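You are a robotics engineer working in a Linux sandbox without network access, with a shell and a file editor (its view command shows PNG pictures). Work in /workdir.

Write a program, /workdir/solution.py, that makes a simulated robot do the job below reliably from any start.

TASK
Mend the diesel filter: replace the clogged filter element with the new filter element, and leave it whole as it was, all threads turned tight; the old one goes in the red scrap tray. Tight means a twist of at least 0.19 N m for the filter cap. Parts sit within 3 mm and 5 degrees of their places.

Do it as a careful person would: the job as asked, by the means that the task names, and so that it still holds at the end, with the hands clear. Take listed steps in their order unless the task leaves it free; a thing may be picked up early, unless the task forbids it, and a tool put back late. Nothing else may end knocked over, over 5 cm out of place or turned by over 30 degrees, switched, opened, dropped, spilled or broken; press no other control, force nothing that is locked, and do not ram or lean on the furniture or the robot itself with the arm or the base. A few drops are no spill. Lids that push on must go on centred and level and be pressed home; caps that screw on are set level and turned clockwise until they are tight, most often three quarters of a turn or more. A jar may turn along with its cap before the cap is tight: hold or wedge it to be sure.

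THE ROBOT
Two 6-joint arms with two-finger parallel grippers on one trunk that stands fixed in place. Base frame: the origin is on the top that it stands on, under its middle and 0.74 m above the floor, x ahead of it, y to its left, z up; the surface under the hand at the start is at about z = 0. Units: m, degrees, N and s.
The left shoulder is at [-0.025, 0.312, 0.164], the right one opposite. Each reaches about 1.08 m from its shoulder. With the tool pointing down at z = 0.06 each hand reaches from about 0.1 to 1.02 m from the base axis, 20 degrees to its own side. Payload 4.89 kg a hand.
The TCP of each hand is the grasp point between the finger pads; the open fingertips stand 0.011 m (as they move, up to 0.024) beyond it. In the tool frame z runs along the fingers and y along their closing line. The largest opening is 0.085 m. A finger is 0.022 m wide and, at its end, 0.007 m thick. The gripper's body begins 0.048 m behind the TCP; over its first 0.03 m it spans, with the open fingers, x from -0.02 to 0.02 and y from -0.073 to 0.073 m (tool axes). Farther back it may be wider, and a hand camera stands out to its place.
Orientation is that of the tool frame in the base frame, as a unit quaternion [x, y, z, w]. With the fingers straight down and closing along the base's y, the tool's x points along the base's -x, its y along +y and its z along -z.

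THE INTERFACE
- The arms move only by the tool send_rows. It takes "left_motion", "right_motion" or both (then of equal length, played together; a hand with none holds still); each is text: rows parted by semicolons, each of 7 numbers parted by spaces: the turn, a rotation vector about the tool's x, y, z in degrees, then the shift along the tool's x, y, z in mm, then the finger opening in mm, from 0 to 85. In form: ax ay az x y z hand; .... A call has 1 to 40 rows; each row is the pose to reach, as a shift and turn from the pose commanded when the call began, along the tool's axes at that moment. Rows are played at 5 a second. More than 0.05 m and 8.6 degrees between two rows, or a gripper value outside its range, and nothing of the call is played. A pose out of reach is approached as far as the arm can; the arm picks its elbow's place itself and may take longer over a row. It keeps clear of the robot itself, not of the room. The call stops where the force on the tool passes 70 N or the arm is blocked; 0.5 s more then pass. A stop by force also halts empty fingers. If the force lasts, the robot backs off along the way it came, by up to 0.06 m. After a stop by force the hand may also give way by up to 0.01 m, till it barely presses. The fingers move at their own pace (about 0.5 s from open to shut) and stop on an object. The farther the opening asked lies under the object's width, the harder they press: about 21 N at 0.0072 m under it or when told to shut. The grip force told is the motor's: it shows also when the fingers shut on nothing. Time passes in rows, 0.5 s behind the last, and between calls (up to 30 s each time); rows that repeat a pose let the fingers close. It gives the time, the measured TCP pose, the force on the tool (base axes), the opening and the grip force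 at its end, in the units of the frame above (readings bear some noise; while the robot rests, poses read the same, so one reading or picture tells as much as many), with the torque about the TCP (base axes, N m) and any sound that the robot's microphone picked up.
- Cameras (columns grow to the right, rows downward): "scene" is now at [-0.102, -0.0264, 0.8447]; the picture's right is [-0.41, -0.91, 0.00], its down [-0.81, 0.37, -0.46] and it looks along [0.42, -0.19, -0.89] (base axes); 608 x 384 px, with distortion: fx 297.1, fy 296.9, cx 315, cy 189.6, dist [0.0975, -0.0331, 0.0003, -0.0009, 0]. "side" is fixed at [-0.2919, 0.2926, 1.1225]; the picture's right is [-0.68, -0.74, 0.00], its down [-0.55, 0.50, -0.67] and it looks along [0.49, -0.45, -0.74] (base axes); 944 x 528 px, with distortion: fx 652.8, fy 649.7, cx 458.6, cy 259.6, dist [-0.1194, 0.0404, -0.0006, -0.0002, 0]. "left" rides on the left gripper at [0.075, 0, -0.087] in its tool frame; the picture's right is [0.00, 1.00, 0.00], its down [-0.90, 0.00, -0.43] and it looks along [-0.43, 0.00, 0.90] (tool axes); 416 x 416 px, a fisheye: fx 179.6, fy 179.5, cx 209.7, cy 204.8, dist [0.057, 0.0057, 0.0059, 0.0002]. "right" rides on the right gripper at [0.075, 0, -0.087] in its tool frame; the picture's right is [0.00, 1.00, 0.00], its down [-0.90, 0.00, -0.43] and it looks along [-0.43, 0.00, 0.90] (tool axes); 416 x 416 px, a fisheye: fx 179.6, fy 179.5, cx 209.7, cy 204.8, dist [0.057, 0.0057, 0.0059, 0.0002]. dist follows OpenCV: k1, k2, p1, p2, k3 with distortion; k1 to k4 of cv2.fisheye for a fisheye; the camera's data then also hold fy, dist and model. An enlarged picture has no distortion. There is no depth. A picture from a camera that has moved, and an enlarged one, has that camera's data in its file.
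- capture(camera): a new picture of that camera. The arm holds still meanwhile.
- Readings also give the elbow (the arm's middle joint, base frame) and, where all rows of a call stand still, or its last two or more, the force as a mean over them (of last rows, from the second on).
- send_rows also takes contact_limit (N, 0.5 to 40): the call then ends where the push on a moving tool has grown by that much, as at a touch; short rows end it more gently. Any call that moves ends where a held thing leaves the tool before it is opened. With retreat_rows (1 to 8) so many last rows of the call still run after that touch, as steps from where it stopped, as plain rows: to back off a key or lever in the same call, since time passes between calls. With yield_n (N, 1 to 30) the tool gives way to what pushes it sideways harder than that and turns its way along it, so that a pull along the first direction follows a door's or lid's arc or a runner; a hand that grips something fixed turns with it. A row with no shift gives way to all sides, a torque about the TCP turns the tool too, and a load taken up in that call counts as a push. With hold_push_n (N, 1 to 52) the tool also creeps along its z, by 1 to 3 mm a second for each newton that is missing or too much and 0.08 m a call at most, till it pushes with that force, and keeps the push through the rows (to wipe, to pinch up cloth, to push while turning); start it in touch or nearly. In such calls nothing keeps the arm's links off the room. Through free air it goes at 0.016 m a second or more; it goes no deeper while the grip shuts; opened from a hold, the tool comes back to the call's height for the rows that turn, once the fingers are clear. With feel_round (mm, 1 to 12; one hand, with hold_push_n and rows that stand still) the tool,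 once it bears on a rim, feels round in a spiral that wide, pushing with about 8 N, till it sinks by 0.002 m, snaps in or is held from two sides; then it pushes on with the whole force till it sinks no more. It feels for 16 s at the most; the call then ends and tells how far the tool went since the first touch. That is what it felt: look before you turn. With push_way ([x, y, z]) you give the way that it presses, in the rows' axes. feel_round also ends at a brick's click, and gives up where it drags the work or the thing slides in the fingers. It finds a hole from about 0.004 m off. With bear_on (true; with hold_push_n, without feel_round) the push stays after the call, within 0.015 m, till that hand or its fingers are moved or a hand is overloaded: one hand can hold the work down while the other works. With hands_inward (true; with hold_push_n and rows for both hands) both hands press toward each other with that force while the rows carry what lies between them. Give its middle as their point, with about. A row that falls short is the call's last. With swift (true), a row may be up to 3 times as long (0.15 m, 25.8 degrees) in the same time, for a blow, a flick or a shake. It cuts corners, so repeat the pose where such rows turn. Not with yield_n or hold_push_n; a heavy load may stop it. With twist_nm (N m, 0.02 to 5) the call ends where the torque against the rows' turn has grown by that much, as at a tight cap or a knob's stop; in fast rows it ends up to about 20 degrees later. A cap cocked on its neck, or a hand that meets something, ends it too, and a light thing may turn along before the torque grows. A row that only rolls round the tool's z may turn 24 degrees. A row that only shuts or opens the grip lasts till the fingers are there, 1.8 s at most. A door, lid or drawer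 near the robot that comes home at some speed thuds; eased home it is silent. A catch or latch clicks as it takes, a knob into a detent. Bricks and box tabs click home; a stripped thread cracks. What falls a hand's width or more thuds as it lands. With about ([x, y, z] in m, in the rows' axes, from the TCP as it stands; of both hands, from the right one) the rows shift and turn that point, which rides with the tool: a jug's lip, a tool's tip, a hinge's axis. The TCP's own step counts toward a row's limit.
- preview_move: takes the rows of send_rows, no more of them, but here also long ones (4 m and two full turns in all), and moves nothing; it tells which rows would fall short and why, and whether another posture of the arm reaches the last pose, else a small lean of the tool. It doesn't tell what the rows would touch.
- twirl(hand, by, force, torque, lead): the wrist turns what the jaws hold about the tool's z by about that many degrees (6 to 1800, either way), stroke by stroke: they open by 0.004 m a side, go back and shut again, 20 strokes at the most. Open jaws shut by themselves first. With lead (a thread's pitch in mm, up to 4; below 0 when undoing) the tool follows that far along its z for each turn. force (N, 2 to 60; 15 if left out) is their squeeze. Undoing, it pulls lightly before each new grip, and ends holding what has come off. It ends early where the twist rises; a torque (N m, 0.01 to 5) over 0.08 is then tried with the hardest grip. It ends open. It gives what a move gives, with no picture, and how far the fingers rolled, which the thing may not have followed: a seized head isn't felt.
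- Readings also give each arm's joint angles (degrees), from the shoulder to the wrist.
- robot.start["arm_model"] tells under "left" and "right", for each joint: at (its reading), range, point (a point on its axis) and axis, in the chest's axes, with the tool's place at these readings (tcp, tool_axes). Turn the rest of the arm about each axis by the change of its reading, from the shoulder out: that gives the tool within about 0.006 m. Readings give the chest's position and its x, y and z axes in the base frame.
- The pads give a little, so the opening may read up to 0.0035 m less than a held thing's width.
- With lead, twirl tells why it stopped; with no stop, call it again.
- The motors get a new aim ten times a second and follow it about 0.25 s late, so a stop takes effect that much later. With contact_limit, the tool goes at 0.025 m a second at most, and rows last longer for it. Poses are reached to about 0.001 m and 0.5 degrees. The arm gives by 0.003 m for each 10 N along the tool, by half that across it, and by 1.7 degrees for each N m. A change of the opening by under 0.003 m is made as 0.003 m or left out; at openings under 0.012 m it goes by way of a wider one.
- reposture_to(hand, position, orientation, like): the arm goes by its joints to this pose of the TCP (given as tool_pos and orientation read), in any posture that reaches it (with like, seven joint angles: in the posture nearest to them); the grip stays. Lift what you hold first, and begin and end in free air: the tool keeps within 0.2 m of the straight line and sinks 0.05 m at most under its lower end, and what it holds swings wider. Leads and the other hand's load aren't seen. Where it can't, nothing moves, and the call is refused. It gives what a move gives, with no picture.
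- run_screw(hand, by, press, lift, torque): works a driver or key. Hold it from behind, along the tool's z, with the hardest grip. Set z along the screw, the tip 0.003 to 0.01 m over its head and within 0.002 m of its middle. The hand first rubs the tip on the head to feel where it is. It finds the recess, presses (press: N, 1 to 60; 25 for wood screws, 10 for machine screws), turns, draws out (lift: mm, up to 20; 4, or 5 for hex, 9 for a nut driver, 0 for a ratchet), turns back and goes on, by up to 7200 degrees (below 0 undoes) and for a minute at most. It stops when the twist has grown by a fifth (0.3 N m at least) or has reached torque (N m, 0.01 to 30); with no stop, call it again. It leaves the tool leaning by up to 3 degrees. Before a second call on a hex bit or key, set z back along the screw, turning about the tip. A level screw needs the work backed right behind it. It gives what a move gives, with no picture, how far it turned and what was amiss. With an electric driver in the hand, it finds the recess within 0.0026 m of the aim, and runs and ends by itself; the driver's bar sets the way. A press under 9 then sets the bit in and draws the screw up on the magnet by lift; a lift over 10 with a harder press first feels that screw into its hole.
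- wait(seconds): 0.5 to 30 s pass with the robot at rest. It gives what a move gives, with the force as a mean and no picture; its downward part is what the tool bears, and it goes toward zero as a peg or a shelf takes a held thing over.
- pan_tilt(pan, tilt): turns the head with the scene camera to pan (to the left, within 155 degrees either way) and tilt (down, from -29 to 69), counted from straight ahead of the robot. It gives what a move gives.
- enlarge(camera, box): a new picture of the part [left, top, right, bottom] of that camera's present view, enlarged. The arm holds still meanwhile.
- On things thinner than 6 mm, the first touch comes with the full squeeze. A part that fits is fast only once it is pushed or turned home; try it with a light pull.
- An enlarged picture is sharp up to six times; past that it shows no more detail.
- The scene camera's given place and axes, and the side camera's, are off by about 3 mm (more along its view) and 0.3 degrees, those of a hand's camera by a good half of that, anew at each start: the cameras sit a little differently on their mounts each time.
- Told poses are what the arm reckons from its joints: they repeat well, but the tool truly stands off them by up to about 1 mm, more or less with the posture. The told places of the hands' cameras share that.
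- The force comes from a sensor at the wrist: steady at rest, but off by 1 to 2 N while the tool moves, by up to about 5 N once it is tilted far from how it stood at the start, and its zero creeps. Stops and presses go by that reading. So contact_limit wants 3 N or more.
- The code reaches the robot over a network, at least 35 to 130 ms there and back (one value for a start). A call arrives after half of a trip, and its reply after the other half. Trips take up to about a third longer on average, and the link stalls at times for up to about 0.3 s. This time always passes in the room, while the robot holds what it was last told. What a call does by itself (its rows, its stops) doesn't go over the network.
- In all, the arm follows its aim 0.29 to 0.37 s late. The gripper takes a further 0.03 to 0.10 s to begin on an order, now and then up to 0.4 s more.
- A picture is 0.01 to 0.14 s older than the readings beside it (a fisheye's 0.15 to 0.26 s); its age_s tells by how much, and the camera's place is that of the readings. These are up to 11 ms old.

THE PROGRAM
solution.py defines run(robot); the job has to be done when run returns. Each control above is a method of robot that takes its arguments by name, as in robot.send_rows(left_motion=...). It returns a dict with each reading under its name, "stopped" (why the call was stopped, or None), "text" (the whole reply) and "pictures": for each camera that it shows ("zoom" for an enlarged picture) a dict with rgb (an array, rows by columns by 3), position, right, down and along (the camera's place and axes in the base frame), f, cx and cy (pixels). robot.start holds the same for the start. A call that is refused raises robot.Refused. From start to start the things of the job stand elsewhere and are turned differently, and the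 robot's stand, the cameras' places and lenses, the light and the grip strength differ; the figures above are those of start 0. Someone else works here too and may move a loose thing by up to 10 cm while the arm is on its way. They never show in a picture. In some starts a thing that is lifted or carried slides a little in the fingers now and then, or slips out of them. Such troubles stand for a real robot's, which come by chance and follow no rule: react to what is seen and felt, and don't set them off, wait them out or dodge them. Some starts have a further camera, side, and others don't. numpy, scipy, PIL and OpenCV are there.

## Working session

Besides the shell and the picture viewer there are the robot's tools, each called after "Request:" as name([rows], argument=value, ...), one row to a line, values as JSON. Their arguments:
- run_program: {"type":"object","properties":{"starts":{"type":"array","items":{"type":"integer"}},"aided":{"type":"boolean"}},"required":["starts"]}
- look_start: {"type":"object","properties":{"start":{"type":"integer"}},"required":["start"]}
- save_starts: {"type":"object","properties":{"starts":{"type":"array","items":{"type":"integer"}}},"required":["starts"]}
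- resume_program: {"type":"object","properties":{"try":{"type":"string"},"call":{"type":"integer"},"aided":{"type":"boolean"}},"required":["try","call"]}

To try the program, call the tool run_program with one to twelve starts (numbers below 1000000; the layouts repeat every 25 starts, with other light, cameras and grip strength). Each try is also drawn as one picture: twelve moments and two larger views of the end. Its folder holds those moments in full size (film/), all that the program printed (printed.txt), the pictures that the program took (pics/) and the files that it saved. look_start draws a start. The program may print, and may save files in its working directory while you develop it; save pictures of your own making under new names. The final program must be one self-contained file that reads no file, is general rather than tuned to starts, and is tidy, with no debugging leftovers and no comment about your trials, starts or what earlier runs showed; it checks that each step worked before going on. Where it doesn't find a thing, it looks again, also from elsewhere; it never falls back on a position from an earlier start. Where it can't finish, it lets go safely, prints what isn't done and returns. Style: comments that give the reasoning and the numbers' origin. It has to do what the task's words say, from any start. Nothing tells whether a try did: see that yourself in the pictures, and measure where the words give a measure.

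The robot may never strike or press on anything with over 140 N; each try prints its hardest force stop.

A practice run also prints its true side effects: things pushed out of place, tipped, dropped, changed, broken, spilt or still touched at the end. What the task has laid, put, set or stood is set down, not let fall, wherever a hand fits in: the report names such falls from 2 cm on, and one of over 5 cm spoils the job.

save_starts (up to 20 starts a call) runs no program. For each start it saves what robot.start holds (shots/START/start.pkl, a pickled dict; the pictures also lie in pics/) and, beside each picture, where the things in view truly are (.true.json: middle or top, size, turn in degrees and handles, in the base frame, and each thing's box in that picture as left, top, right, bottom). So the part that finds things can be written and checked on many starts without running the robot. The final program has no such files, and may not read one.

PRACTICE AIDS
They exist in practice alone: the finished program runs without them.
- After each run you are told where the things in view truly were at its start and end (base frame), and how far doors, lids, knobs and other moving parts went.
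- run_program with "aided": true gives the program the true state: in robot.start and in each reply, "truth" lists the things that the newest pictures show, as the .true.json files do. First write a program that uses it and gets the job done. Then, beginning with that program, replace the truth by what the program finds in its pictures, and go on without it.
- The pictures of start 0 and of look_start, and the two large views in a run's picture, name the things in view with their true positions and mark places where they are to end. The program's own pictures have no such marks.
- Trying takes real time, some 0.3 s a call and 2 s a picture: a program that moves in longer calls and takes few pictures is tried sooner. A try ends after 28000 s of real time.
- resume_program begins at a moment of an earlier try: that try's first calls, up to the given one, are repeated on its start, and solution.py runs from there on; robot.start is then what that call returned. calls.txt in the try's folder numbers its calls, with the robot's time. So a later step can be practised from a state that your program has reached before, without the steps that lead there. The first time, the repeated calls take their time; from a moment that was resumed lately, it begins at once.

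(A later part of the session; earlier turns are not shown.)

Request:
run_program(starts=[32,30,1,13,14,35,36,37,38,39,41,42], aided=true)

```text
start 32: the program ran to its end; ended at 298 s after 162 calls; force stops 0; side effects: none; picture: runs/017_start32/film.png
truly, at the start (base frame, m): new filter element middle [0.222, -0.002, 0.043], turned 50.0 degrees; filter cap middle [0.21, -0.18, 0.111], turned -90.0 degrees; red scrap tray top [0.305, -0.368, 0.004], turned -69.0 degrees; sealed diesel additive bottle middle [0.6, -0.68, 0.11], turned -70.0 degrees; leaflet middle [0.529, -0.262, 0.133], turned -84.0 degrees; scrap tray middle [0.305, -0.368, 0.013], turned -69.0 degrees; silicone can middle [0.78, -0.55, 0.108], turned 69.0 degrees
truly, at the end (base frame, m): new filter element middle [0.21, -0.18, 0.073], turned 44.0 degrees; filter cap middle [0.21, -0.18, 0.111], turned 28.0 degrees; clogged filter element middle [0.306, -0.374, 0.047], turned -86.0 degrees; red scrap tray top [0.305, -0.368, 0.004], turned -69.0 degrees
The cap is home, tightened with 0.60 N m.
The filter is mended.

start 30: the program ran to its end; ended at 131 s after 60 calls; force stops 0; side effects: none; picture: runs/017_start30/film.png
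truly, at the start (base frame, m): new filter element middle [0.089, -0.033, 0.043], turned -173.0 degrees; filter cap middle [0.31, -0.08, 0.111], turned -90.0 degrees; red scrap tray top [0.209, -0.284, 0.004], turned -82.0 degrees; leaflet middle [0.598, -0.06, 0.133], turned -100.0 degrees; sealed diesel additive bottle middle [0.7, -0.58, 0.11], turned -70.0 degrees; scrap tray middle [0.209, -0.284, 0.013], turned -82.0 degrees
truly, at the end (base frame, m): new filter element middle [0.089, -0.033, 0.043], turned -173.0 degrees; filter cap middle [0.391, 0.12, 0.034], turned 35.0 degrees; clogged filter element middle [0.311, -0.081, 0.073], turned -87.0 degrees; red scrap tray top [0.209, -0.284, 0.004], turned -82.0 degrees; leaflet middle [0.598, -0.06, 0.133], turned -100.0 degrees; scrap tray middle [0.209, -0.284, 0.013], turned -82.0 degrees
Trying again: the clogged element is not in the fingers.
Stopped: the hand cannot get to [ 0.31 -0.08  0.16]. Not done: putting the clogged element in the scrap tray; fitting the new element; screwing the cap tight; taking the hand away.

start 1: the program ran to its end; ended at 190 s after 97 calls; force stops 0; side effects: none; picture: runs/017_start1/film.png
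truly, at the start (base frame, m): new filter element middle [0.249, 0.074, 0.043], turned -17.0 degrees; filter cap middle [0.31, -0.08, 0.111], turned -90.0 degrees; red scrap tray top [0.424, -0.291, 0.004], turned -100.0 degrees; leaflet middle [0.617, -0.003, 0.133], turned -88.0 degrees; scrap tray middle [0.424, -0.291, 0.013], turned -100.0 degrees; sealed diesel additive bottle middle [0.7, -0.58, 0.11], turned -70.0 degrees; silicone can middle [0.88, -0.45, 0.108], turned 69.0 degrees
truly, at the end (base frame, m): new filter element middle [0.31, -0.081, 0.073], turned -16.0 degrees; filter cap middle [0.265, -0.276, 0.032], turned 102.0 degrees; clogged filter element middle [0.424, -0.294, 0.047], turned -93.0 degrees; red scrap tray top [0.424, -0.291, 0.004], turned -100.0 degrees; scrap tray middle [0.424, -0.291, 0.013], turned -100.0 degrees
Trying again: the filter cap is not in the fingers.
Stopped: the hand cannot get to [ 0.12 -0.18  0.12]. Not done: screwing the cap tight; taking the hand away.

start 13: the program ran to its end; ended at 328 s after 171 calls; force stops 0; side effects: none; picture: runs/017_start13/film.png
truly, at the start (base frame, m): new filter element middle [0.125, -0.093, 0.043], turned -161.0 degrees; filter cap middle [0.31, -0.08, 0.111], turned -90.0 degrees; red scrap tray top [0.4, -0.31, 0.004], turned -100.0 degrees; scrap tray middle [0.4, -0.31, 0.013], turned -100.0 degrees; leaflet middle [0.638, -0.172, 0.133], turned -94.0 degrees; sealed diesel additive bottle middle [0.7, -0.58, 0.11], turned -70.0 degrees
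truly, at the end (base frame, m): new filter element middle [0.06, -0.179, 0.043], turned -175.0 degrees; filter cap middle [0.389, 0.12, 0.034], turned 31.0 degrees; red scrap tray top [0.4, -0.31, 0.004], turned -100.0 degrees; scrap tray middle [0.4, -0.31, 0.013], turned -100.0 degrees
Trying again: the new element is not in the fingers.
Trying again: the new element is not in the fingers.
Stopped: too many tries. Not done: fitting the new element; screwing the cap tight; taking the hand away.

start 14: the program ran to its end; ended at 336 s after 164 calls; force stops 0; side effects: none; picture: runs/017_start14/film.png
truly, at the start (base frame, m): new filter element middle [0.298, -0.009, 0.043], turned 109.0 degrees; filter cap middle [0.31, -0.18, 0.111], turned -90.0 degrees; red scrap tray top [0.168, -0.27, 0.004], turned -65.0 degrees; sealed diesel additive bottle middle [0.7, -0.68, 0.11], turned -70.0 degrees; leaflet middle [0.526, -0.269, 0.133], turned -99.0 degrees; silicone can middle [0.88, -0.55, 0.108], turned 69.0 degrees
truly, at the end (base frame, m): new filter element middle [0.31, -0.181, 0.073], turned 109.0 degrees; filter cap middle [0.05, 0.108, 0.033], turned -156.0 degrees; clogged filter element middle [0.189, -0.267, 0.047], turned -109.0 degrees; red scrap tray top [0.168, -0.27, 0.004], turned -65.0 degrees; scrap tray middle [0.168, -0.27, 0.013], turned -65.0 degrees; leaflet middle [0.526, -0.269, 0.133], turned -99.0 degrees
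Trying again: the filter cap is not in the fingers.
Stopped: the hand cannot get to [0.21 0.03 0.12]. Not done: screwing the cap tight; taking the hand away.

start 35: the program ran to its end; ended at 289 s after 159 calls; force stops 0; side effects: none; picture: runs/017_start35/film.png
truly, at the start (base frame, m): new filter element middle [0.381, 0.193, 0.043], turned 125.0 degrees; filter cap middle [0.31, -0.08, 0.111], turned -90.0 degrees; red scrap tray top [0.347, -0.271, 0.004], turned -124.0 degrees; sealed diesel additive bottle middle [0.7, -0.58, 0.11], turned -70.0 degrees; leaflet middle [0.624, -0.068, 0.133], turned -97.0 degrees; silicone can middle [0.88, -0.45, 0.108], turned 69.0 degrees; brake cleaner can middle [0.69, 0.47, 0.108], turned -112.0 degrees
truly, at the end (base frame, m): new filter element middle [0.309, -0.08, 0.073], turned 120.0 degrees; filter cap middle [0.31, -0.08, 0.111], turned 8.0 degrees; clogged filter element middle [0.349, -0.275, 0.047], turned -88.0 degrees; red scrap tray top [0.347, -0.271, 0.004], turned -124.0 degrees; leaflet middle [0.624, -0.068, 0.133], turned -97.0 degrees
The cap is home, tightened with 0.61 N m.
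The filter is mended.

start 36: the program ran to its end; ended at 288 s after 158 calls; force stops 0; side effects: none; picture: runs/017_start36/film.png
truly, at the start (base frame, m): new filter element middle [0.421, -0.157, 0.043], turned -161.0 degrees; filter cap middle [0.31, -0.18, 0.111], turned -90.0 degrees; red scrap tray top [0.314, -0.381, 0.004], turned -73.0 degrees; scrap tray middle [0.314, -0.381, 0.013], turned -73.0 degrees; leaflet middle [0.602, -0.243, 0.133], turned -98.0 degrees; sealed diesel additive bottle middle [0.7, -0.68, 0.11], turned -70.0 degrees
truly, at the end (base frame, m): new filter element middle [0.31, -0.181, 0.073], turned -160.0 degrees; filter cap middle [0.31, -0.18, 0.111], turned 29.0 degrees; clogged filter element middle [0.315, -0.384, 0.047], turned -98.0 degrees; red scrap tray top [0.314, -0.381, 0.004], turned -73.0 degrees
The cap is home, tightened with 0.58 N m.
The filter is mended.

start 37: the program ran to its end; ended at 323 s after 171 calls; force stops 0; side effects: none; picture: runs/017_start37/film.png
truly, at the start (base frame, m): new filter element middle [0.193, -0.1, 0.043], turned 65.0 degrees; filter cap middle [0.31, -0.08, 0.111], turned -90.0 degrees; red scrap tray top [0.187, -0.244, 0.004], turned -93.0 degrees; leaflet middle [0.635, -0.13, 0.133], turned -89.0 degrees; sealed diesel additive bottle middle [0.7, -0.58, 0.11], turned -70.0 degrees; scrap tray middle [0.187, -0.244, 0.013], turned -93.0 degrees
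truly, at the end (base frame, m): new filter element middle [0.31, -0.079, 0.073], turned 64.0 degrees; filter cap middle [0.31, -0.08, 0.111], turned 18.0 degrees; clogged filter element middle [0.188, -0.253, 0.047], turned -99.0 degrees; red scrap tray top [0.187, -0.244, 0.004], turned -93.0 degrees; leaflet middle [0.635, -0.13, 0.133], turned -89.0 degrees
The cap is home, tightened with 0.67 N m.
The filter is mended.

start 38: the program ran to its end; ended at 337 s after 176 calls; force stops 0; side effects: none; picture: runs/017_start38/film.png
truly, at the start (base frame, m): new filter element middle [0.125, -0.093, 0.043], turned -161.0 degrees; filter cap middle [0.31, -0.08, 0.111], turned -90.0 degrees; red scrap tray top [0.4, -0.31, 0.004], turned -100.0 degrees; sealed diesel additive bottle middle [0.7, -0.58, 0.11], turned -70.0 degrees; leaflet middle [0.638, -0.172, 0.133], turned -94.0 degrees; scrap tray middle [0.4, -0.31, 0.013], turned -100.0 degrees
truly, at the end (base frame, m): new filter element middle [0.06, -0.18, 0.043], turned -176.0 degrees; filter cap middle [0.391, 0.12, 0.034], turned 26.0 degrees; clogged filter element middle [0.401, -0.315, 0.047], turned -86.0 degrees; red scrap tray top [0.4, -0.31, 0.004], turned -100.0 degrees; scrap tray middle [0.4, -0.31, 0.013], turned -100.0 degrees
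Stopped: too many tries. Not done: fitting the new element; screwing the cap tight; taking the hand away.

start 39: the program ran to its end; ended at 291 s after 161 calls; force stops 0; side effects: none; picture: runs/017_start39/film.png
truly, at the start (base frame, m): new filter element middle [0.298, -0.009, 0.043], turned 109.0 degrees; filter cap middle [0.31, -0.18, 0.111], turned -90.0 degrees; red scrap tray top [0.168, -0.27, 0.004], turned -65.0 degrees; leaflet middle [0.526, -0.269, 0.133], turned -99.0 degrees; sealed diesel additive bottle middle [0.7, -0.68, 0.11], turned -70.0 degrees
truly, at the end (base frame, m): new filter element middle [0.309, -0.18, 0.073], turned 109.0 degrees; filter cap middle [0.31, -0.18, 0.111], turned 29.0 degrees; clogged filter element middle [0.187, -0.264, 0.047], turned -103.0 degrees; red scrap tray top [0.168, -0.27, 0.004], turned -65.0 degrees
The cap is home, tightened with 0.55 N m.
The filter is mended.

start 41: the program ran to its end; ended at 285 s after 158 calls; force stops 0; side effects: none; picture: runs/017_start41/film.png
truly, at the start (base frame, m): new filter element middle [0.205, -0.148, 0.043], turned 150.0 degrees; filter cap middle [0.31, -0.18, 0.111], turned -90.0 degrees; red scrap tray top [0.286, -0.436, 0.004], turned -64.0 degrees; leaflet middle [0.493, -0.302, 0.133], turned -92.0 degrees; scrap tray middle [0.286, -0.436, 0.013], turned -64.0 degrees; sealed diesel additive bottle middle [0.7, -0.68, 0.11], turned -70.0 degrees
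truly, at the end (base frame, m): new filter element middle [0.309, -0.18, 0.073], turned 147.0 degrees; filter cap middle [0.31, -0.18, 0.111], turned 33.0 degrees; clogged filter element middle [0.285, -0.437, 0.047], turned -102.0 degrees; red scrap tray top [0.286, -0.436, 0.004], turned -64.0 degrees
The cap is home, tightened with 0.54 N m.
The filter is mended.

start 42: the program ran to its end; ended at 296 s after 162 calls; force stops 0; side effects: none; picture: runs/017_start42/film.png
truly, at the start (base frame, m): new filter element middle [0.255, -0.087, 0.043], turned -43.0 degrees; filter cap middle [0.31, -0.18, 0.111], turned -90.0 degrees; red scrap tray top [0.278, -0.403, 0.004], turned -126.0 degrees; leaflet middle [0.599, -0.313, 0.133], turned -72.0 degrees; sealed diesel additive bottle middle [0.7, -0.68, 0.11], turned -70.0 degrees; scrap tray middle [0.278, -0.403, 0.013], turned -126.0 degrees
truly, at the end (base frame, m): new filter element middle [0.309, -0.18, 0.073], turned -38.0 degrees; filter cap middle [0.31, -0.18, 0.111], turned 28.0 degrees; clogged filter element middle [0.278, -0.407, 0.047], turned -101.0 degrees; red scrap tray top [0.278, -0.403, 0.004], turned -126.0 degrees
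The cap is home, tightened with 0.52 N m.
The filter is mended.
```

```bash
cd /workdir && for s in 30 1; do echo "=== $s"; tail -12 runs/017_start$s/log.txt | cut -c1-270; done; echo == 14; sed -n '/screw_on_cap/,$p' runs/017_start14/log.txt | cut -c1-230
```

```text
=== 30
51 scrap_old_element/locate/hover/travel/go t 117.9 [0.3089, -0.0805, 0.1648] yaw 100 lean 0.1 j7 150.1 F [0.0, -0.1, 0.7] M 0.0 w 0.0851  
      EDGE scrap_old_element/locate/measure | clogged element 0.83 [ 0.3101 -0.0801  0.0731] tilt 0.0 err [ 0.1 -0.1  0.1] true tilt 0 0.4s
53 scrap_old_element/reach_for/travel/go t 119.5 [0.3102, -0.0793, 0.1356] yaw 100 lean 0.1 j7 150.0 F [-0.3, -0.1, 1.3] M 0.01 w 0.0851  
54 scrap_old_element/reach_for/feel/go t 121.9 [0.3102, -0.0805, 0.1118] yaw 101 lean -0.1 j7 150.4 F [-0.3, 0.0, 0.9] M 0.0 w 0.0851  
55 scrap_old_element/reach_for/grip/grip t 123.6 [0.3102, -0.0805, 0.1123] yaw 101 lean -0.1 j7 150.4 F [-0.5, -0.4, 1.7] M -0.03 w 0.0492  
56 scrap_old_element/lift/rise/go t 125.8 [0.3102, -0.0801, 0.2248] yaw 101 lean 0.1 j7 150.4 F [0.0, 0.1, 0.0] M -0.03 w 0.0352 stopped in row 9 (left hand): the held thing left the tool; the commanded pose is now the measured one 
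PRINT Trying again: the clogged element is not in the fingers.
57 let_go/release/grip t 127.6 [0.3102, -0.0801, 0.2247] yaw 101 lean -0.1 j7 150.4 F [0.1, 0.0, 0.0] M -0.01 w 0.0851  
58 let_go/rise/go t 128.5 [0.3102, -0.0801, 0.2247] yaw 101 lean -0.1 j7 150.4 F [0.3, 0.0, 0.1] M -0.02 w 0.0851  
PRINT Stopped: the hand cannot get to [ 0.31 -0.08  0.16]. Not done: putting the clogged element in the scrap tray; fitting the new element; screwing the cap tight; taking the hand away.
59 let_go/release/grip t 129.8 [0.3102, -0.0801, 0.2247] yaw 101 lean -0.1 j7 150.4 F [-0.2, -0.2, -0.1] M -0.03 w 0.0851  
60 let_go/rise/go t 130.8 [0.3101, -0.08, 0.2246] yaw 101 lean 0.0 j7 150.5 F [0.0, 0.0, 0.2] M -0.03 w 0.0851  
=== 1
      SEARCH screw_on_cap/locate/find | filter cap 0.85 [ 0.1218 -0.1806  0.0322] tilt 100.0 err [ 1.8 -0.6 -1.8] true tilt 0 0.7s
      EDGE screw_on_cap/locate/measure | filter cap 0.76 [ 0.1199 -0.1798  0.0335] tilt 0.0 err [-0.1  0.2 -0.5] true tilt 0 0.4s
90 screw_on_cap/fit/reach_for/travel/go t 177.3 [0.1197, -0.1802, 0.087] yaw 79 lean 0.2 j7 150.2 F [-0.1, 0.1, 0.7] M -0.01 w 0.0851  
91 screw_on_cap/fit/reach_for/feel/go t 180.7 [0.12, -0.1801, 0.0381] yaw 78 lean 0.3 j7 149.6 F [0.2, 0.0, 0.6] M 0.02 w 0.0851  
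92 screw_on_cap/fit/reach_for/grip/grip t 182.2 [0.12, -0.1802, 0.0386] yaw 78 lean -0.3 j7 149.8 F [-0.7, 0.7, 2.4] M 0.02 w 0.0616  
93 screw_on_cap/fit/lift/rise/go t 184.1 [0.1198, -0.1799, 0.1377] yaw 78 lean -0.2 j7 149.9 F [0.0, 0.0, 0.6] M -0.02 w 0.0472 stopped in row 8 (left hand): the held thing left the tool; the commanded pose is now the measured one 
PRINT Trying again: the filter cap is not in the fingers.
94 let_go/release/grip t 185.6 [0.1198, -0.1799, 0.1377] yaw 78 lean -0.4 j7 149.9 F [-0.1, -0.1, 0.4] M -0.01 w 0.0851  
95 let_go/rise/go t 187.4 [0.1199, -0.1796, 0.2002] yaw 78 lean -0.4 j7 149.9 F [0.0, 0.3, 0.1] M 0.0 w 0.0851  
PRINT Stopped: the hand cannot get to [ 0.12 -0.18  0.12]. Not done: screwing the cap tight; taking the hand away.
96 let_go/release/grip t 188.7 [0.1199, -0.1796, 0.2001] yaw 78 lean -0.4 j7 149.9 F [-0.2, 0.0, 0.0] M 0.0 w 0.0851  
97 let_go/rise/go t 189.6 [0.1199, -0.1796, 0.2001] yaw 78 lean -0.3 j7 149.7 F [-0.3, 0.2, 0.5] M -0.01 w 0.0851  
== 14
87 screw_on_cap/locate/hover/travel/go t 183.4 [0.4491, 0.0908, 0.1176] yaw 85 lean 0.0 j7 109.9 F [-0.2, -0.4, 1.0] M -0.01 w 0.0852  
      SEARCH screw_on_cap/locate/find | filter cap 0.95 [0.4505 0.0874 0.0335] tilt 0.0 err [ 0.5 -2.6 -0.5] true tilt 0 0.4s
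      SEARCH screw_on_cap/locate/find | filter cap 0.84 [0.4505 0.0888 0.0322] tilt 100.0 err [ 0.5 -1.2 -1.8] true tilt 0 0.9s
      EDGE screw_on_cap/locate/measure | filter cap 0.82 [0.4494 0.0897 0.0335] tilt 0.0 err [-0.6 -0.3 -0.5] true tilt 0 0.5s
90 screw_on_cap/fit/reach_for/travel/go t 186.7 [0.4499, 0.0891, 0.0871] yaw 85 lean -0.1 j7 110.0 F [1.1, 0.0, 0.8] M 0.02 w 0.0852  
91 screw_on_cap/fit/reach_for/feel/go t 190.3 [0.4493, 0.0894, 0.0381] yaw 85 lean 0.1 j7 110.1 F [0.2, 0.0, 0.6] M 0.0 w 0.0852  
92 screw_on_cap/fit/reach_for/grip/grip t 191.9 [0.4495, 0.0905, 0.0385] yaw 85 lean 0.1 j7 110.0 F [0.5, -0.7, 1.3] M -0.01 w 0.0615  
93 screw_on_cap/fit/lift/rise/go t 194.9 [0.4498, 0.0897, 0.1807] yaw 85 lean 0.0 j7 110.0 F [0.6, -0.2, -0.6] M -0.01 w 0.0615  
      EDGE screw_on_cap/fit/lift/check_hold/measure | filter cap 0.79 [0.4495 0.0895 0.1755] tilt 0.4 err [-0.5 -0.5 -0.5] true tilt 1 1.3s
95 screw_on_cap/fit/put/carry_over/travel/go t 199.2 [0.3099, -0.1797, 0.1809] yaw 85 lean -0.0 j7 140.4 F [0.6, 0.0, -0.4] M 0.0 w 0.0615  
      EDGE screw_on_cap/fit/put/check_hold/measure | filter cap 0.65 [ 0.3097 -0.1879  0.1607] tilt 15.4 err [ -0.3  -7.9 -15.3] true tilt 1 1.5s
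97 screw_on_cap/fit/set_aside/put/carry_over/travel/go t 203.2 [0.2106, 0.0306, 0.1546] yaw 89 lean -0.3 j7 139.7 F [0.2, -0.3, -0.3] M 0.0 w 0.0615  
      EDGE screw_on_cap/fit/set_aside/put/check_hold/measure | filter cap 0.73 [0.2105 0.0304 0.1495] tilt 0.4 err [-0.5  0.4 -0.5] true tilt 1 1.5s
99 screw_on_cap/fit/set_aside/put/travel/go t 206.1 [0.211, 0.03, 0.1391] yaw 90 lean 0.2 j7 139.9 F [0.4, 0.3, 0.0] M 0.02 w 0.0615  
100 screw_on_cap/fit/set_aside/put/feel/go t 209.7 [0.2104, 0.0303, 0.084] yaw 90 lean 0.2 j7 140.0 F [0.3, -0.2, -0.2] M 0.0 w 0.0615  
101 screw_on_cap/fit/set_aside/put/feel/go t 213.1 [0.2101, 0.0301, 0.0387] yaw 90 lean -0.2 j7 140.3 F [0.9, -0.4, 1.4] M 0.01 w 0.0615 stopped in row 14 (left hand): the force on the tool changed by as much as was asked; the com
102 screw_on_cap/fit/set_aside/put/release/grip t 214.7 [0.21, 0.0302, 0.0386] yaw 90 lean -0.2 j7 140.3 F [0.5, -0.1, 1.0] M 0.0 w 0.0852  
103 screw_on_cap/fit/set_aside/put/rise/go t 216.9 [0.2098, 0.0305, 0.117] yaw 90 lean -0.2 j7 140.3 F [0.7, -0.2, 0.1] M -0.02 w 0.0852  
104 screw_on_cap/locate/hover/travel/go t 218.1 [0.2103, 0.029, 0.1169] yaw 90 lean -0.2 j7 140.3 F [0.6, 0.1, 0.0] M -0.01 w 0.0852  
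      SEARCH screw_on_cap/locate/find | filter cap 0.93 [0.2103 0.026  0.0335] tilt 0.0 err [ 0.3 -4.  -0.5] true tilt 0 0.4s
      SEARCH screw_on_cap/locate/find | filter cap 0.86 [0.209  0.0142 0.0322] tilt 100.0 err [ -1.  -15.8  -1.8] true tilt 0 1.0s
      EDGE screw_on_cap/locate/measure | filter cap 0.81 [0.2102 0.0304 0.0335] tilt 0.0 err [ 0.2  0.4 -0.5] true tilt 0 0.5s
107 screw_on_cap/fit/reach_for/travel/go t 221.4 [0.2101, 0.031, 0.0868] yaw 90 lean 0.3 j7 139.9 F [0.6, 0.0, 0.2] M 0.01 w 0.0852  
108 screw_on_cap/fit/reach_for/feel/go t 225.0 [0.2097, 0.0307, 0.0382] yaw 90 lean -0.4 j7 140.1 F [0.5, -0.5, 1.0] M 0.0 w 0.0852  
109 screw_on_cap/fit/reach_for/grip/grip t 226.9 [0.2097, 0.0307, 0.0387] yaw 90 lean -0.2 j7 140.0 F [-0.9, 0.0, 3.1] M -0.01 w 0.0615  
110 screw_on_cap/fit/lift/rise/go t 229.8 [0.2093, 0.0309, 0.1815] yaw 90 lean -0.2 j7 140.3 F [0.7, 0.2, -0.8] M -0.02 w 0.0615  
      EDGE screw_on_cap/fit/lift/check_hold/measure | filter cap 0.73 [0.209  0.0302 0.1761] tilt 0.6 err [-0.   0.2  0.1] true tilt 0 1.4s
112 screw_on_cap/fit/put/carry_over/travel/go t 234.0 [0.3093, -0.18, 0.1821] yaw 84 lean -0.3 j7 139.8 F [0.1, 0.4, -0.5] M -0.02 w 0.0615  
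      EDGE screw_on_cap/fit/put/check_hold/measure | filter cap 0.66 [ 0.3092 -0.1889  0.161 ] tilt 13.9 err [  0.2  -7.9 -16. ] true tilt 1 1.8s
114 screw_on_cap/fit/set_aside/put/carry_over/travel/go t 238.4 [0.2114, 0.0432, 0.167] yaw 80 lean 13.4 j7 122.4 F [1.1, -1.0, -1.6] M -0.05 w 0.0615  
      EDGE screw_on_cap/fit/set_aside/put/check_hold/measure | filter cap 0.59 [0.2107 0.0366 0.1625] tilt 1.6 err [-0.3 -5.4  0.5] true tilt 14 1.8s
116 screw_on_cap/fit/set_aside/put/travel/go t 241.6 [0.2125, 0.0442, 0.152] yaw 80 lean 13.8 j7 121.3 F [1.3, -0.2, -0.6] M -0.03 w 0.0615  
117 screw_on_cap/fit/set_aside/put/feel/go t 245.2 [0.2128, 0.044, 0.097] yaw 80 lean 13.8 j7 121.3 F [1.0, -0.4, -1.2] M -0.01 w 0.0615  
118 screw_on_cap/fit/set_aside/put/feel/go t 248.8 [0.2126, 0.0427, 0.0471] yaw 80 lean 13.4 j7 121.9 F [0.7, 0.0, -0.6] M -0.02 w 0.0615  
119 screw_on_cap/fit/set_aside/put/feel/go t 250.1 [0.2127, 0.0429, 0.0444] yaw 80 lean 13.2 j7 121.7 F [0.4, -0.4, 0.5] M -0.01 w 0.0615 stopped in row 3 (left hand): the force on the tool changed by as much as was asked; the com
120 screw_on_cap/fit/set_aside/put/release/grip t 251.7 [0.2127, 0.0429, 0.0444] yaw 80 lean 13.2 j7 121.7 F [0.5, -0.5, -0.2] M -0.02 w 0.0852  
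121 screw_on_cap/fit/set_aside/put/rise/go t 253.7 [0.2124, 0.0432, 0.1169] yaw 80 lean 13.2 j7 121.7 F [0.8, -0.2, -0.8] M -0.06 w 0.0852  
122 screw_on_cap/locate/hover/travel/go t 255.1 [0.2105, 0.0286, 0.1169] yaw 80 lean -0.0 j7 130.1 F [0.4, 0.2, 0.7] M 0.0 w 0.0852  
      SEARCH screw_on_cap/locate/find | filter cap 0.94 [0.2119 0.0284 0.0335] tilt 0.0 err [-0.1 -2.6 -0.5] true tilt 0 0.3s
      SEARCH screw_on_cap/locate/find | filter cap 0.84 [0.2078 0.0157 0.0322] tilt 100.0 err [ -4.2 -15.3  -1.8] true tilt 0 0.8s
      EDGE screw_on_cap/locate/measure | filter cap 0.81 [0.2114 0.0315 0.0335] tilt 0.0 err [-0.6  0.5 -0.5] true tilt 0 0.4s
125 screw_on_cap/fit/reach_for/travel/go t 258.2 [0.2113, 0.0317, 0.0871] yaw 80 lean 0.1 j7 130.2 F [0.3, -0.8, 0.6] M 0.01 w 0.0852  
126 screw_on_cap/fit/reach_for/feel/go t 261.8 [0.2115, 0.0313, 0.0384] yaw 80 lean 0.0 j7 130.0 F [0.7, 0.4, 0.6] M 0.0 w 0.0852  
127 screw_on_cap/fit/reach_for/grip/grip t 263.6 [0.2115, 0.0312, 0.0387] yaw 80 lean 0.0 j7 130.0 F [0.7, -0.3, 1.2] M -0.01 w 0.0621  
128 screw_on_cap/fit/lift/rise/go t 266.6 [0.2111, 0.0316, 0.1808] yaw 80 lean -0.0 j7 130.2 F [0.3, 0.1, -1.0] M -0.02 w 0.0621  
      EDGE screw_on_cap/fit/lift/check_hold/measure | filter cap 0.57 [0.2117 0.032  0.1577] tilt 14.1 err [  0.7   0.  -18.3] true tilt 0 1.8s
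130 screw_on_cap/fit/set_aside/put/carry_over/travel/go t 269.8 [0.2096, 0.03, 0.1541] yaw 80 lean -0.0 j7 130.0 F [0.5, 0.0, -0.3] M -0.01 w 0.0621  
      EDGE screw_on_cap/fit/set_aside/put/check_hold/measure | filter cap 0.73 [0.2097 0.0303 0.1483] tilt 0.6 err [-0.3  0.3 -0.7] true tilt 0 1.6s
132 screw_on_cap/fit/set_aside/put/travel/go t 272.7 [0.2103, 0.0297, 0.1393] yaw 80 lean 0.0 j7 129.8 F [0.6, 0.0, -0.2] M 0.0 w 0.0621  
133 screw_on_cap/fit/set_aside/put/feel/go t 276.3 [0.2099, 0.0294, 0.0847] yaw 80 lean 0.1 j7 130.1 F [0.3, 0.2, -0.1] M 0.0 w 0.0621  
134 screw_on_cap/fit/set_aside/put/feel/go t 279.8 [0.2104, 0.0303, 0.0389] yaw 80 lean 0.0 j7 129.7 F [0.1, 0.0, 0.6] M 0.0 w 0.0621 stopped in row 14 (left hand): the force on the tool changed by as much as was asked; the comman
135 screw_on_cap/fit/set_aside/put/release/grip t 281.4 [0.2104, 0.0303, 0.0388] yaw 80 lean 0.0 j7 129.7 F [0.0, 0.4, 0.5] M 0.0 w 0.0849  
136 screw_on_cap/fit/set_aside/put/rise/go t 283.6 [0.2104, 0.0302, 0.1167] yaw 80 lean 0.1 j7 129.9 F [0.0, 0.0, 0.2] M -0.03 w 0.0849  
137 screw_on_cap/locate/hover/travel/go t 284.8 [0.2104, 0.0302, 0.1166] yaw 80 lean 0.1 j7 129.9 F [-0.3, -0.1, 0.3] M -0.03 w 0.0849  
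      SEARCH screw_on_cap/locate/find | filter cap 0.93 [0.2111 0.0268 0.0335] tilt 0.0 err [ 0.1 -3.2 -0.5] true tilt 0 0.3s
      SEARCH screw_on_cap/locate/find | filter cap 0.85 [0.2065 0.015  0.0322] tilt 100.0 err [ -4.5 -15.   -1.8] true tilt 0 0.9s
      EDGE screw_on_cap/locate/measure | filter cap 0.81 [0.2105 0.0304 0.0335] tilt 0.0 err [-0.5  0.4 -0.5] true tilt 0 0.4s
140 screw_on_cap/fit/reach_for/travel/go t 288.0 [0.2101, 0.0311, 0.088] yaw 80 lean 0.0 j7 130.2 F [0.4, -0.5, 0.5] M 0.0 w 0.0849  
141 screw_on_cap/fit/reach_for/feel/go t 291.6 [0.211, 0.0307, 0.0377] yaw 80 lean 0.1 j7 129.8 F [0.2, -0.1, 1.0] M 0.0 w 0.0849  
142 screw_on_cap/fit/reach_for/grip/grip t 293.1 [0.211, 0.0307, 0.0379] yaw 80 lean 0.1 j7 129.8 F [0.5, 0.5, 1.1] M -0.01 w 0.0621  
143 screw_on_cap/fit/lift/rise/go t 296.1 [0.2107, 0.0301, 0.1805] yaw 80 lean -0.2 j7 130.0 F [0.7, -0.1, -0.7] M -0.02 w 0.0621  
      EDGE screw_on_cap/fit/lift/check_hold/measure | filter cap 0.76 [0.2108 0.0298 0.1752] tilt 0.4 err [-0.2  0.8 -0.8] true tilt 0 1.7s
145 screw_on_cap/fit/put/carry_over/travel/go t 300.4 [0.3096, -0.1805, 0.1814] yaw 84 lean 0.3 j7 139.8 F [0.6, 0.3, -0.6] M 0.0 w 0.0621  
      EDGE screw_on_cap/fit/put/check_hold/measure | filter cap 0.63 [ 0.3086 -0.1891  0.1606] tilt 14.0 err [ -1.4  -8.1 -16.4] true tilt 0 1.5s
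147 screw_on_cap/fit/set_aside/put/carry_over/travel/go t 304.5 [0.2095, 0.031, 0.1538] yaw 80 lean -0.1 j7 130.5 F [0.5, -0.6, -0.3] M -0.02 w 0.0621  
      EDGE screw_on_cap/fit/set_aside/put/check_hold/measure | filter cap 0.77 [0.2095 0.0308 0.1486] tilt 0.5 err [-0.5  0.8 -0.4] true tilt 0 1.6s
149 screw_on_cap/fit/set_aside/put/travel/go t 307.5 [0.2106, 0.0303, 0.1384] yaw 80 lean 0.5 j7 129.6 F [0.7, 0.0, -0.5] M 0.0 w 0.0621  
150 screw_on_cap/fit/set_aside/put/feel/go t 311.1 [0.2097, 0.0298, 0.0842] yaw 80 lean 0.4 j7 129.6 F [0.5, 0.1, -0.3] M 0.0 w 0.0621  
151 screw_on_cap/fit/set_aside/put/feel/go t 314.6 [0.2102, 0.0303, 0.038] yaw 80 lean 0.0 j7 129.8 F [0.3, -0.4, 1.2] M 0.0 w 0.0621 stopped in row 14 (left hand): the force on the tool changed by as much as was asked; the comman
152 screw_on_cap/fit/set_aside/put/release/grip t 316.2 [0.2102, 0.0303, 0.0379] yaw 80 lean 0.0 j7 129.8 F [0.7, -0.4, 0.5] M 0.01 w 0.0849  
153 screw_on_cap/fit/set_aside/put/rise/go t 318.4 [0.2101, 0.0301, 0.1169] yaw 80 lean 0.0 j7 129.8 F [0.9, -0.1, -0.1] M -0.03 w 0.0849  
154 screw_on_cap/locate/hover/travel/go t 319.6 [0.2101, 0.0301, 0.1168] yaw 80 lean 0.0 j7 129.8 F [0.5, 0.0, 0.0] M -0.02 w 0.0849  
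      SEARCH screw_on_cap/locate/find | filter cap 0.94 [0.2103 0.026  0.0335] tilt 0.0 err [ 0.3 -4.  -0.5] true tilt 0 0.3s
      SEARCH screw_on_cap/locate/find | filter cap 0.85 [0.2065 0.015  0.0322] tilt 100.0 err [ -3.5 -15.   -1.8] true tilt 0 0.8s
      EDGE screw_on_cap/locate/measure | filter cap 0.81 [0.2104 0.0304 0.0335] tilt 0.0 err [ 0.4  0.4 -0.5] true tilt 0 0.5s
157 screw_on_cap/fit/reach_for/travel/go t 322.8 [0.2105, 0.0309, 0.0878] yaw 80 lean 0.0 j7 130.3 F [0.3, -0.6, 0.7] M 0.0 w 0.0849  
158 screw_on_cap/fit/reach_for/feel/go t 326.4 [0.2097, 0.0303, 0.0375] yaw 80 lean 0.0 j7 130.3 F [0.4, 0.0, 0.9] M 0.0 w 0.0849  
159 screw_on_cap/fit/reach_for/grip/grip t 328.0 [0.2106, 0.0302, 0.038] yaw 80 lean 0.0 j7 129.7 F [0.0, 0.0, 2.1] M -0.02 w 0.0621  
160 screw_on_cap/fit/lift/rise/go t 330.2 [0.21, 0.0307, 0.1509] yaw 80 lean -0.0 j7 129.8 F [0.6, -0.2, 0.6] M -0.03 w 0.0468 stopped in row 9 (left hand): the held thing left the tool; the commanded pose is now the measured one 
PRINT Trying again: the filter cap is not in the fingers.
161 let_go/release/grip t 331.8 [0.21, 0.0307, 0.1509] yaw 80 lean 0.0 j7 129.8 F [0.6, -0.2, 0.2] M -0.01 w 0.0849  
162 let_go/rise/go t 333.6 [0.2099, 0.0309, 0.2001] yaw 80 lean 0.0 j7 129.8 F [0.2, -0.7, -0.1] M -0.02 w 0.0849  
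PRINT Stopped: the hand cannot get to [0.21 0.03 0.12]. Not done: screwing the cap tight; taking the hand away.
163 let_go/release/grip t 335.0 [0.2099, 0.0308, 0.2001] yaw 80 lean 0.0 j7 129.8 F [0.0, -0.5, 0.0] M -0.02 w 0.0849  
164 let_go/rise/go t 336.0 [0.2098, 0.0309, 0.2001] yaw 80 lean 0.0 j7 130.0 F [0.4, -0.4, -0.2] M -0.01 w 0.0849  
```

```bash
cd /workdir && sed -n '/fit_new_element/,$p' runs/017_start13/log.txt | grep -v "tilt 90" | cut -c1-220 | head -70
```

```text
70 fit_new_element/locate/hover/travel/go t 149.9 [0.1214, -0.1017, 0.1334] yaw 82 lean -19.5 j7 155.5 F [-0.2, -1.0, -1.1] M 0.02 w 0.0852  
      SEARCH fit_new_element/locate/find | new element 0.29 [ 0.1264 -0.0946  0.0425] tilt 0.0 err [ 1.4 -1.6 -0.5] true tilt 0 0.3s
72 fit_new_element/locate/survey/travel/go t 154.7 [0.2834, -0.1281, 0.2563] yaw -12 lean -8.7 j7 45.4 F [-0.5, 0.0, -0.2] M 0.0 w 0.0852  
73 fit_new_element/locate/survey/travel/go t 157.8 [0.42, -0.1495, 0.3598] yaw -90 lean -0.0 j7 -43.7 F [0.1, -0.7, 0.6] M -0.01 w 0.0852  
75 fit_new_element/locate/survey/travel/go t 160.8 [0.1996, 0.0002, 0.3306] yaw -150 lean -0.2 j7 -95.9 F [0.5, -0.5, 0.0] M 0.0 w 0.0852  
      SEARCH fit_new_element/locate/survey/find | new element 0.66 [ 0.1248 -0.0931  0.0425] tilt 0.0 err [-0.2 -0.1 -0.5] true tilt 0 1.1s
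77 fit_new_element/locate/hover/travel/go t 168.0 [0.1238, -0.092, 0.1342] yaw -148 lean -19.9 j7 -89.7 F [1.0, -0.3, 1.2] M -0.02 w 0.0852  
      SEARCH fit_new_element/locate/find | new element 0.75 [ 0.1256 -0.0938  0.0425] tilt 0.0 err [ 0.6 -0.8 -0.5] true tilt 0 0.4s
      EDGE fit_new_element/locate/measure | new element 0.84 [ 0.1254 -0.0942  0.0425] tilt 0.0 err [ 0.4 -1.2 -0.5] true tilt 0 0.4s
80 fit_new_element/fit/reach_for/travel/go t 171.2 [0.126, -0.095, 0.105] yaw -148 lean -24.9 j7 -92.4 F [0.6, 0.0, 1.3] M 0.0 w 0.0852  
81 fit_new_element/fit/reach_for/feel/go t 173.5 [0.1252, -0.0946, 0.0815] yaw -148 lean -24.8 j7 -92.3 F [0.8, 0.0, 1.6] M -0.03 w 0.0852  
82 fit_new_element/fit/reach_for/grip/grip t 175.3 [0.1254, -0.0943, 0.0819] yaw -148 lean -24.8 j7 -92.4 F [0.4, 0.1, 3.7] M -0.02 w 0.0492  
83 fit_new_element/fit/lift/rise/go t 178.3 [0.1264, -0.0943, 0.2243] yaw -148 lean -25.0 j7 -92.6 F [0.4, -0.1, 0.3] M -0.03 w 0.0492  
      EDGE fit_new_element/fit/lift/check_hold/measure | new element 0.76 [ 0.1269 -0.0939  0.1851] tilt 1.1 err [ 0.9 -0.9  0.1] true tilt 1 0.8s
85 fit_new_element/fit/set_aside/put/carry_over/travel/go t 180.9 [0.0588, -0.181, 0.1967] yaw -157 lean -24.0 j7 -89.3 F [0.9, 0.1, 0.8] M -0.01 w 0.0492  
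      EDGE fit_new_element/fit/set_aside/put/check_hold/measure | new element 0.82 [ 0.0594 -0.1807  0.1572] tilt 0.7 err [-0.6 -0.7  0.2] true tilt 1 0.8s
87 fit_new_element/fit/set_aside/put/travel/go t 183.0 [0.0602, -0.1795, 0.1817] yaw -157 lean -24.9 j7 -90.4 F [0.6, 0.3, 1.2] M 0.03 w 0.0492  
88 fit_new_element/fit/set_aside/put/feel/go t 186.6 [0.0598, -0.1796, 0.1276] yaw -157 lean -24.6 j7 -90.3 F [0.7, -0.2, 0.8] M -0.02 w 0.0492  
89 fit_new_element/fit/set_aside/put/feel/go t 190.0 [0.0595, -0.1803, 0.0819] yaw -157 lean -24.7 j7 -90.2 F [1.0, 0.2, 2.9] M 0.0 w 0.0492 stopped in row 14 (left hand): the force on the tool changed by as much as was 
90 fit_new_element/fit/set_aside/put/release/grip t 191.6 [0.0594, -0.1803, 0.0819] yaw -157 lean -24.7 j7 -90.2 F [1.5, -0.3, 1.3] M -0.03 w 0.0852  
91 fit_new_element/fit/set_aside/put/rise/go t 193.6 [0.0595, -0.1802, 0.1352] yaw -157 lean -24.7 j7 -90.2 F [0.6, 0.4, 1.1] M -0.01 w 0.0852  
92 fit_new_element/locate/hover/travel/go t 194.9 [0.0599, -0.1807, 0.1351] yaw -167 lean -20.1 j7 -98.9 F [0.6, -0.6, 1.0] M -0.02 w 0.0852  
      SEARCH fit_new_element/locate/find | new element 0.71 [ 0.0601 -0.1793  0.0425] tilt 0.0 err [ 0.1 -0.3 -0.5] true tilt 0 0.3s
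      EDGE fit_new_element/locate/measure | new element 0.85 [ 0.06   -0.1799  0.0425] tilt 0.0 err [-0.  -0.9 -0.5] true tilt 0 0.4s
95 fit_new_element/fit/reach_for/travel/go t 197.9 [0.0595, -0.1802, 0.105] yaw -167 lean -24.7 j7 -100.7 F [0.5, -0.4, 1.8] M -0.03 w 0.0852  
96 fit_new_element/fit/reach_for/feel/go t 200.2 [0.0602, -0.1799, 0.0807] yaw -167 lean -25.3 j7 -101.6 F [0.9, 0.0, 1.8] M 0.01 w 0.0852  
97 fit_new_element/fit/reach_for/grip/grip t 201.8 [0.0603, -0.1798, 0.0812] yaw -167 lean -25.3 j7 -101.7 F [0.5, 0.7, 2.4] M 0.02 w 0.05  
98 fit_new_element/fit/lift/rise/go t 203.2 [0.0603, -0.1797, 0.1371] yaw -167 lean -25.4 j7 -101.6 F [0.6, -0.5, 1.4] M -0.04 w 0.0352 stopped in row 5 (left hand): the held thing left the tool; the commanded pose is no
PRINT Trying again: the new element is not in the fingers.
99 let_go/release/grip t 204.9 [0.0602, -0.1798, 0.137] yaw -167 lean -25.3 j7 -101.6 F [0.7, -0.3, 1.2] M -0.03 w 0.0852  
100 let_go/rise/go t 206.9 [0.06, -0.1794, 0.2005] yaw -167 lean -25.4 j7 -101.6 F [0.5, 0.0, 1.1] M -0.01 w 0.0852  
101 fit_new_element/locate/hover/travel/go t 208.6 [0.0598, -0.1798, 0.1352] yaw -167 lean -0.1 j7 -89.8 F [-0.1, -0.4, 0.4] M 0.0 w 0.0852  
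      SEARCH fit_new_element/locate/find | new element 0.79 [ 0.0609 -0.1809  0.0425] tilt 0.0 err [ 0.9  0.1 -0.5] true tilt 0 0.3s
      EDGE fit_new_element/locate/measure | new element 0.84 [ 0.0604 -0.1825  0.0425] tilt 0.0 err [ 0.4 -1.5 -0.5] true tilt 0 0.4s
104 fit_new_element/fit/reach_for/travel/go t 212.2 [0.0608, -0.1827, 0.1045] yaw -167 lean -25.0 j7 -101.4 F [0.9, 0.1, 1.0] M 0.01 w 0.0852  
105 fit_new_element/fit/reach_for/feel/go t 214.3 [0.0604, -0.1827, 0.0811] yaw -167 lean -25.0 j7 -101.3 F [0.5, 0.3, 1.6] M 0.02 w 0.0852  
106 fit_new_element/fit/reach_for/grip/grip t 216.1 [0.0606, -0.1827, 0.0814] yaw -167 lean -25.0 j7 -101.3 F [1.2, 0.3, 1.9] M 0.02 w 0.05  
107 fit_new_element/fit/lift/rise/go t 219.1 [0.0598, -0.1817, 0.2236] yaw -167 lean -24.9 j7 -101.2 F [0.2, 0.0, 0.6] M 0.0 w 0.05  
      EDGE fit_new_element/fit/lift/check_hold/measure | new element 0.86 [ 0.0598 -0.1817  0.1843] tilt 0.1 err [-0.2 -0.7 -0.7] true tilt 0 0.9s
109 fit_new_element/fit/set_aside/put/carry_over/travel/go t 221.3 [0.0601, -0.1798, 0.1964] yaw -167 lean -24.9 j7 -100.8 F [0.6, 0.1, 1.2] M 0.01 w 0.05  
      EDGE fit_new_element/fit/set_aside/put/check_hold/measure | new element 0.86 [ 0.0603 -0.1801  0.1577] tilt 0.3 err [ 0.3 -1.1 -0.3] true tilt 0 1.0s
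111 fit_new_element/fit/set_aside/put/travel/go t 223.6 [0.0602, -0.1801, 0.1817] yaw -167 lean -24.9 j7 -101.3 F [0.7, -0.7, 0.8] M -0.02 w 0.05  
112 fit_new_element/fit/set_aside/put/feel/go t 227.2 [0.0601, -0.1809, 0.127] yaw -167 lean -24.7 j7 -101.2 F [0.9, -0.4, 1.0] M -0.01 w 0.05  
113 fit_new_element/fit/set_aside/put/feel/go t 230.7 [0.0597, -0.1796, 0.0814] yaw -167 lean -24.6 j7 -101.1 F [1.0, -0.3, 2.2] M -0.03 w 0.05 stopped in row 14 (left hand): the force on the tool changed by as much as w
114 fit_new_element/fit/set_aside/put/release/grip t 232.2 [0.0597, -0.1796, 0.0813] yaw -167 lean -24.6 j7 -101.1 F [0.7, -0.4, 1.8] M -0.01 w 0.0848  
115 fit_new_element/fit/set_aside/put/rise/go t 234.0 [0.0597, -0.1794, 0.1349] yaw -167 lean -24.5 j7 -101.1 F [0.8, -0.4, 1.0] M -0.03 w 0.0848  
116 fit_new_element/locate/hover/travel/go t 235.2 [0.0598, -0.1796, 0.1357] yaw -167 lean -20.0 j7 -98.7 F [0.2, -0.4, 0.7] M -0.03 w 0.0848  
      SEARCH fit_new_element/locate/find | new element 0.73 [ 0.0601 -0.1786  0.0425] tilt 0.0 err [ 0.1 -0.6 -0.5] true tilt 0 0.3s
      EDGE fit_new_element/locate/measure | new element 0.85 [ 0.0604 -0.1793  0.0425] tilt 0.0 err [ 0.4 -1.3 -0.5] true tilt 0 0.4s
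119 fit_new_element/fit/reach_for/travel/go t 238.2 [0.0603, -0.1794, 0.1045] yaw -167 lean -25.0 j7 -101.3 F [0.8, -0.2, 2.0] M 0.0 w 0.0848  
120 fit_new_element/fit/reach_for/feel/go t 240.4 [0.0602, -0.1791, 0.0815] yaw -167 lean -25.0 j7 -100.7 F [0.5, -0.4, 1.0] M -0.02 w 0.0848  
121 fit_new_element/fit/reach_for/grip/grip t 241.9 [0.0603, -0.179, 0.0817] yaw -167 lean -25.0 j7 -100.7 F [0.6, -0.1, 1.8] M -0.02 w 0.0496  
122 fit_new_element/fit/lift/rise/go t 243.4 [0.0605, -0.1792, 0.1444] yaw -167 lean -24.9 j7 -100.8 F [0.7, -0.2, 0.8] M -0.04 w 0.0348 stopped in row 5 (left hand): the held thing left the tool; the commanded pose is n
PRINT Trying again: the new element is not in the fingers.
123 let_go/release/grip t 245.1 [0.0604, -0.1791, 0.1443] yaw -167 lean -25.0 j7 -100.8 F [0.9, -0.4, 0.5] M -0.03 w 0.0852  
124 let_go/rise/go t 246.9 [0.0603, -0.1788, 0.1999] yaw -167 lean -25.0 j7 -100.8 F [0.5, -0.3, 1.9] M -0.03 w 0.0852  
125 fit_new_element/locate/hover/travel/go t 248.7 [0.0605, -0.1805, 0.1361] yaw -167 lean 0.0 j7 -90.1 F [0.5, 0.0, 0.5] M 0.01 w 0.0852  
      SEARCH fit_new_element/locate/find | new element 0.79 [ 0.0601 -0.1793  0.0425] tilt 0.0 err [-0.9 -1.3 -0.5] true tilt 0 0.3s
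      EDGE fit_new_element/locate/measure | new element 0.84 [ 0.0606 -0.1794  0.0425] tilt 0.0 err [-0.4 -1.4 -0.5] true tilt 0 0.5s
128 fit_new_element/fit/reach_for/travel/go t 252.3 [0.0613, -0.1788, 0.1049] yaw -167 lean -24.8 j7 -100.6 F [0.4, -0.6, 1.3] M -0.02 w 0.0852  
129 fit_new_element/fit/reach_for/feel/go t 254.4 [0.0606, -0.1794, 0.0805] yaw -167 lean -24.9 j7 -101.1 F [0.8, -0.6, 1.7] M -0.02 w 0.0852  
130 fit_new_element/fit/reach_for/grip/grip t 256.1 [0.0608, -0.1793, 0.081] yaw -167 lean -24.9 j7 -101.1 F [1.3, 0.1, 2.9] M -0.01 w 0.0496  
131 fit_new_element/fit/lift/rise/go t 259.1 [0.0604, -0.179, 0.2233] yaw -167 lean -25.2 j7 -101.3 F [0.3, 0.0, 0.3] M -0.02 w 0.0496  
      EDGE fit_new_element/fit/lift/check_hold/measure | new element 0.87 [ 0.0602 -0.1793  0.1846] tilt 0.5 err [ 0.2 -1.3 -0.4] true tilt 0 0.8s
133 fit_new_element/fit/set_aside/put/carry_over/travel/go t 261.2 [0.0604, -0.1806, 0.1966] yaw -167 lean -24.7 j7 -101.0 F [0.8, -0.1, 0.6] M 0.01 w 0.0496  
      EDGE fit_new_element/fit/set_aside/put/check_hold/measure | new element 0.86 [ 0.0602 -0.1801  0.1575] tilt 0.6 err [ 0.2 -0.1 -0.5] true tilt 1 1.0s
135 fit_new_element/fit/set_aside/put/travel/go t 263.5 [0.0598, -0.1801, 0.1811] yaw -167 lean -25.0 j7 -101.1 F [0.7, -0.3, 0.8] M 0.0 w 0.0496  
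136 fit_new_element/fit/set_aside/put/feel/go t 267.0 [0.0607, -0.1798, 0.1274] yaw -167 lean -25.0 j7 -101.2 F [0.4, -0.3, 0.8] M -0.03 w 0.0496  
137 fit_new_element/fit/set_aside/put/feel/go t 270.5 [0.0601, -0.18, 0.0811] yaw -167 lean -24.7 j7 -101.0 F [0.9, -0.8, 1.7] M -0.02 w 0.0496 stopped in row 14 (left hand): the force on the tool changed by as much as w
138 fit_new_element/fit/set_aside/put/release/grip t 272.0 [0.0601, -0.18, 0.081] yaw -167 lean -24.7 j7 -101.0 F [0.6, -0.5, 1.2] M -0.01 w 0.0852  
```

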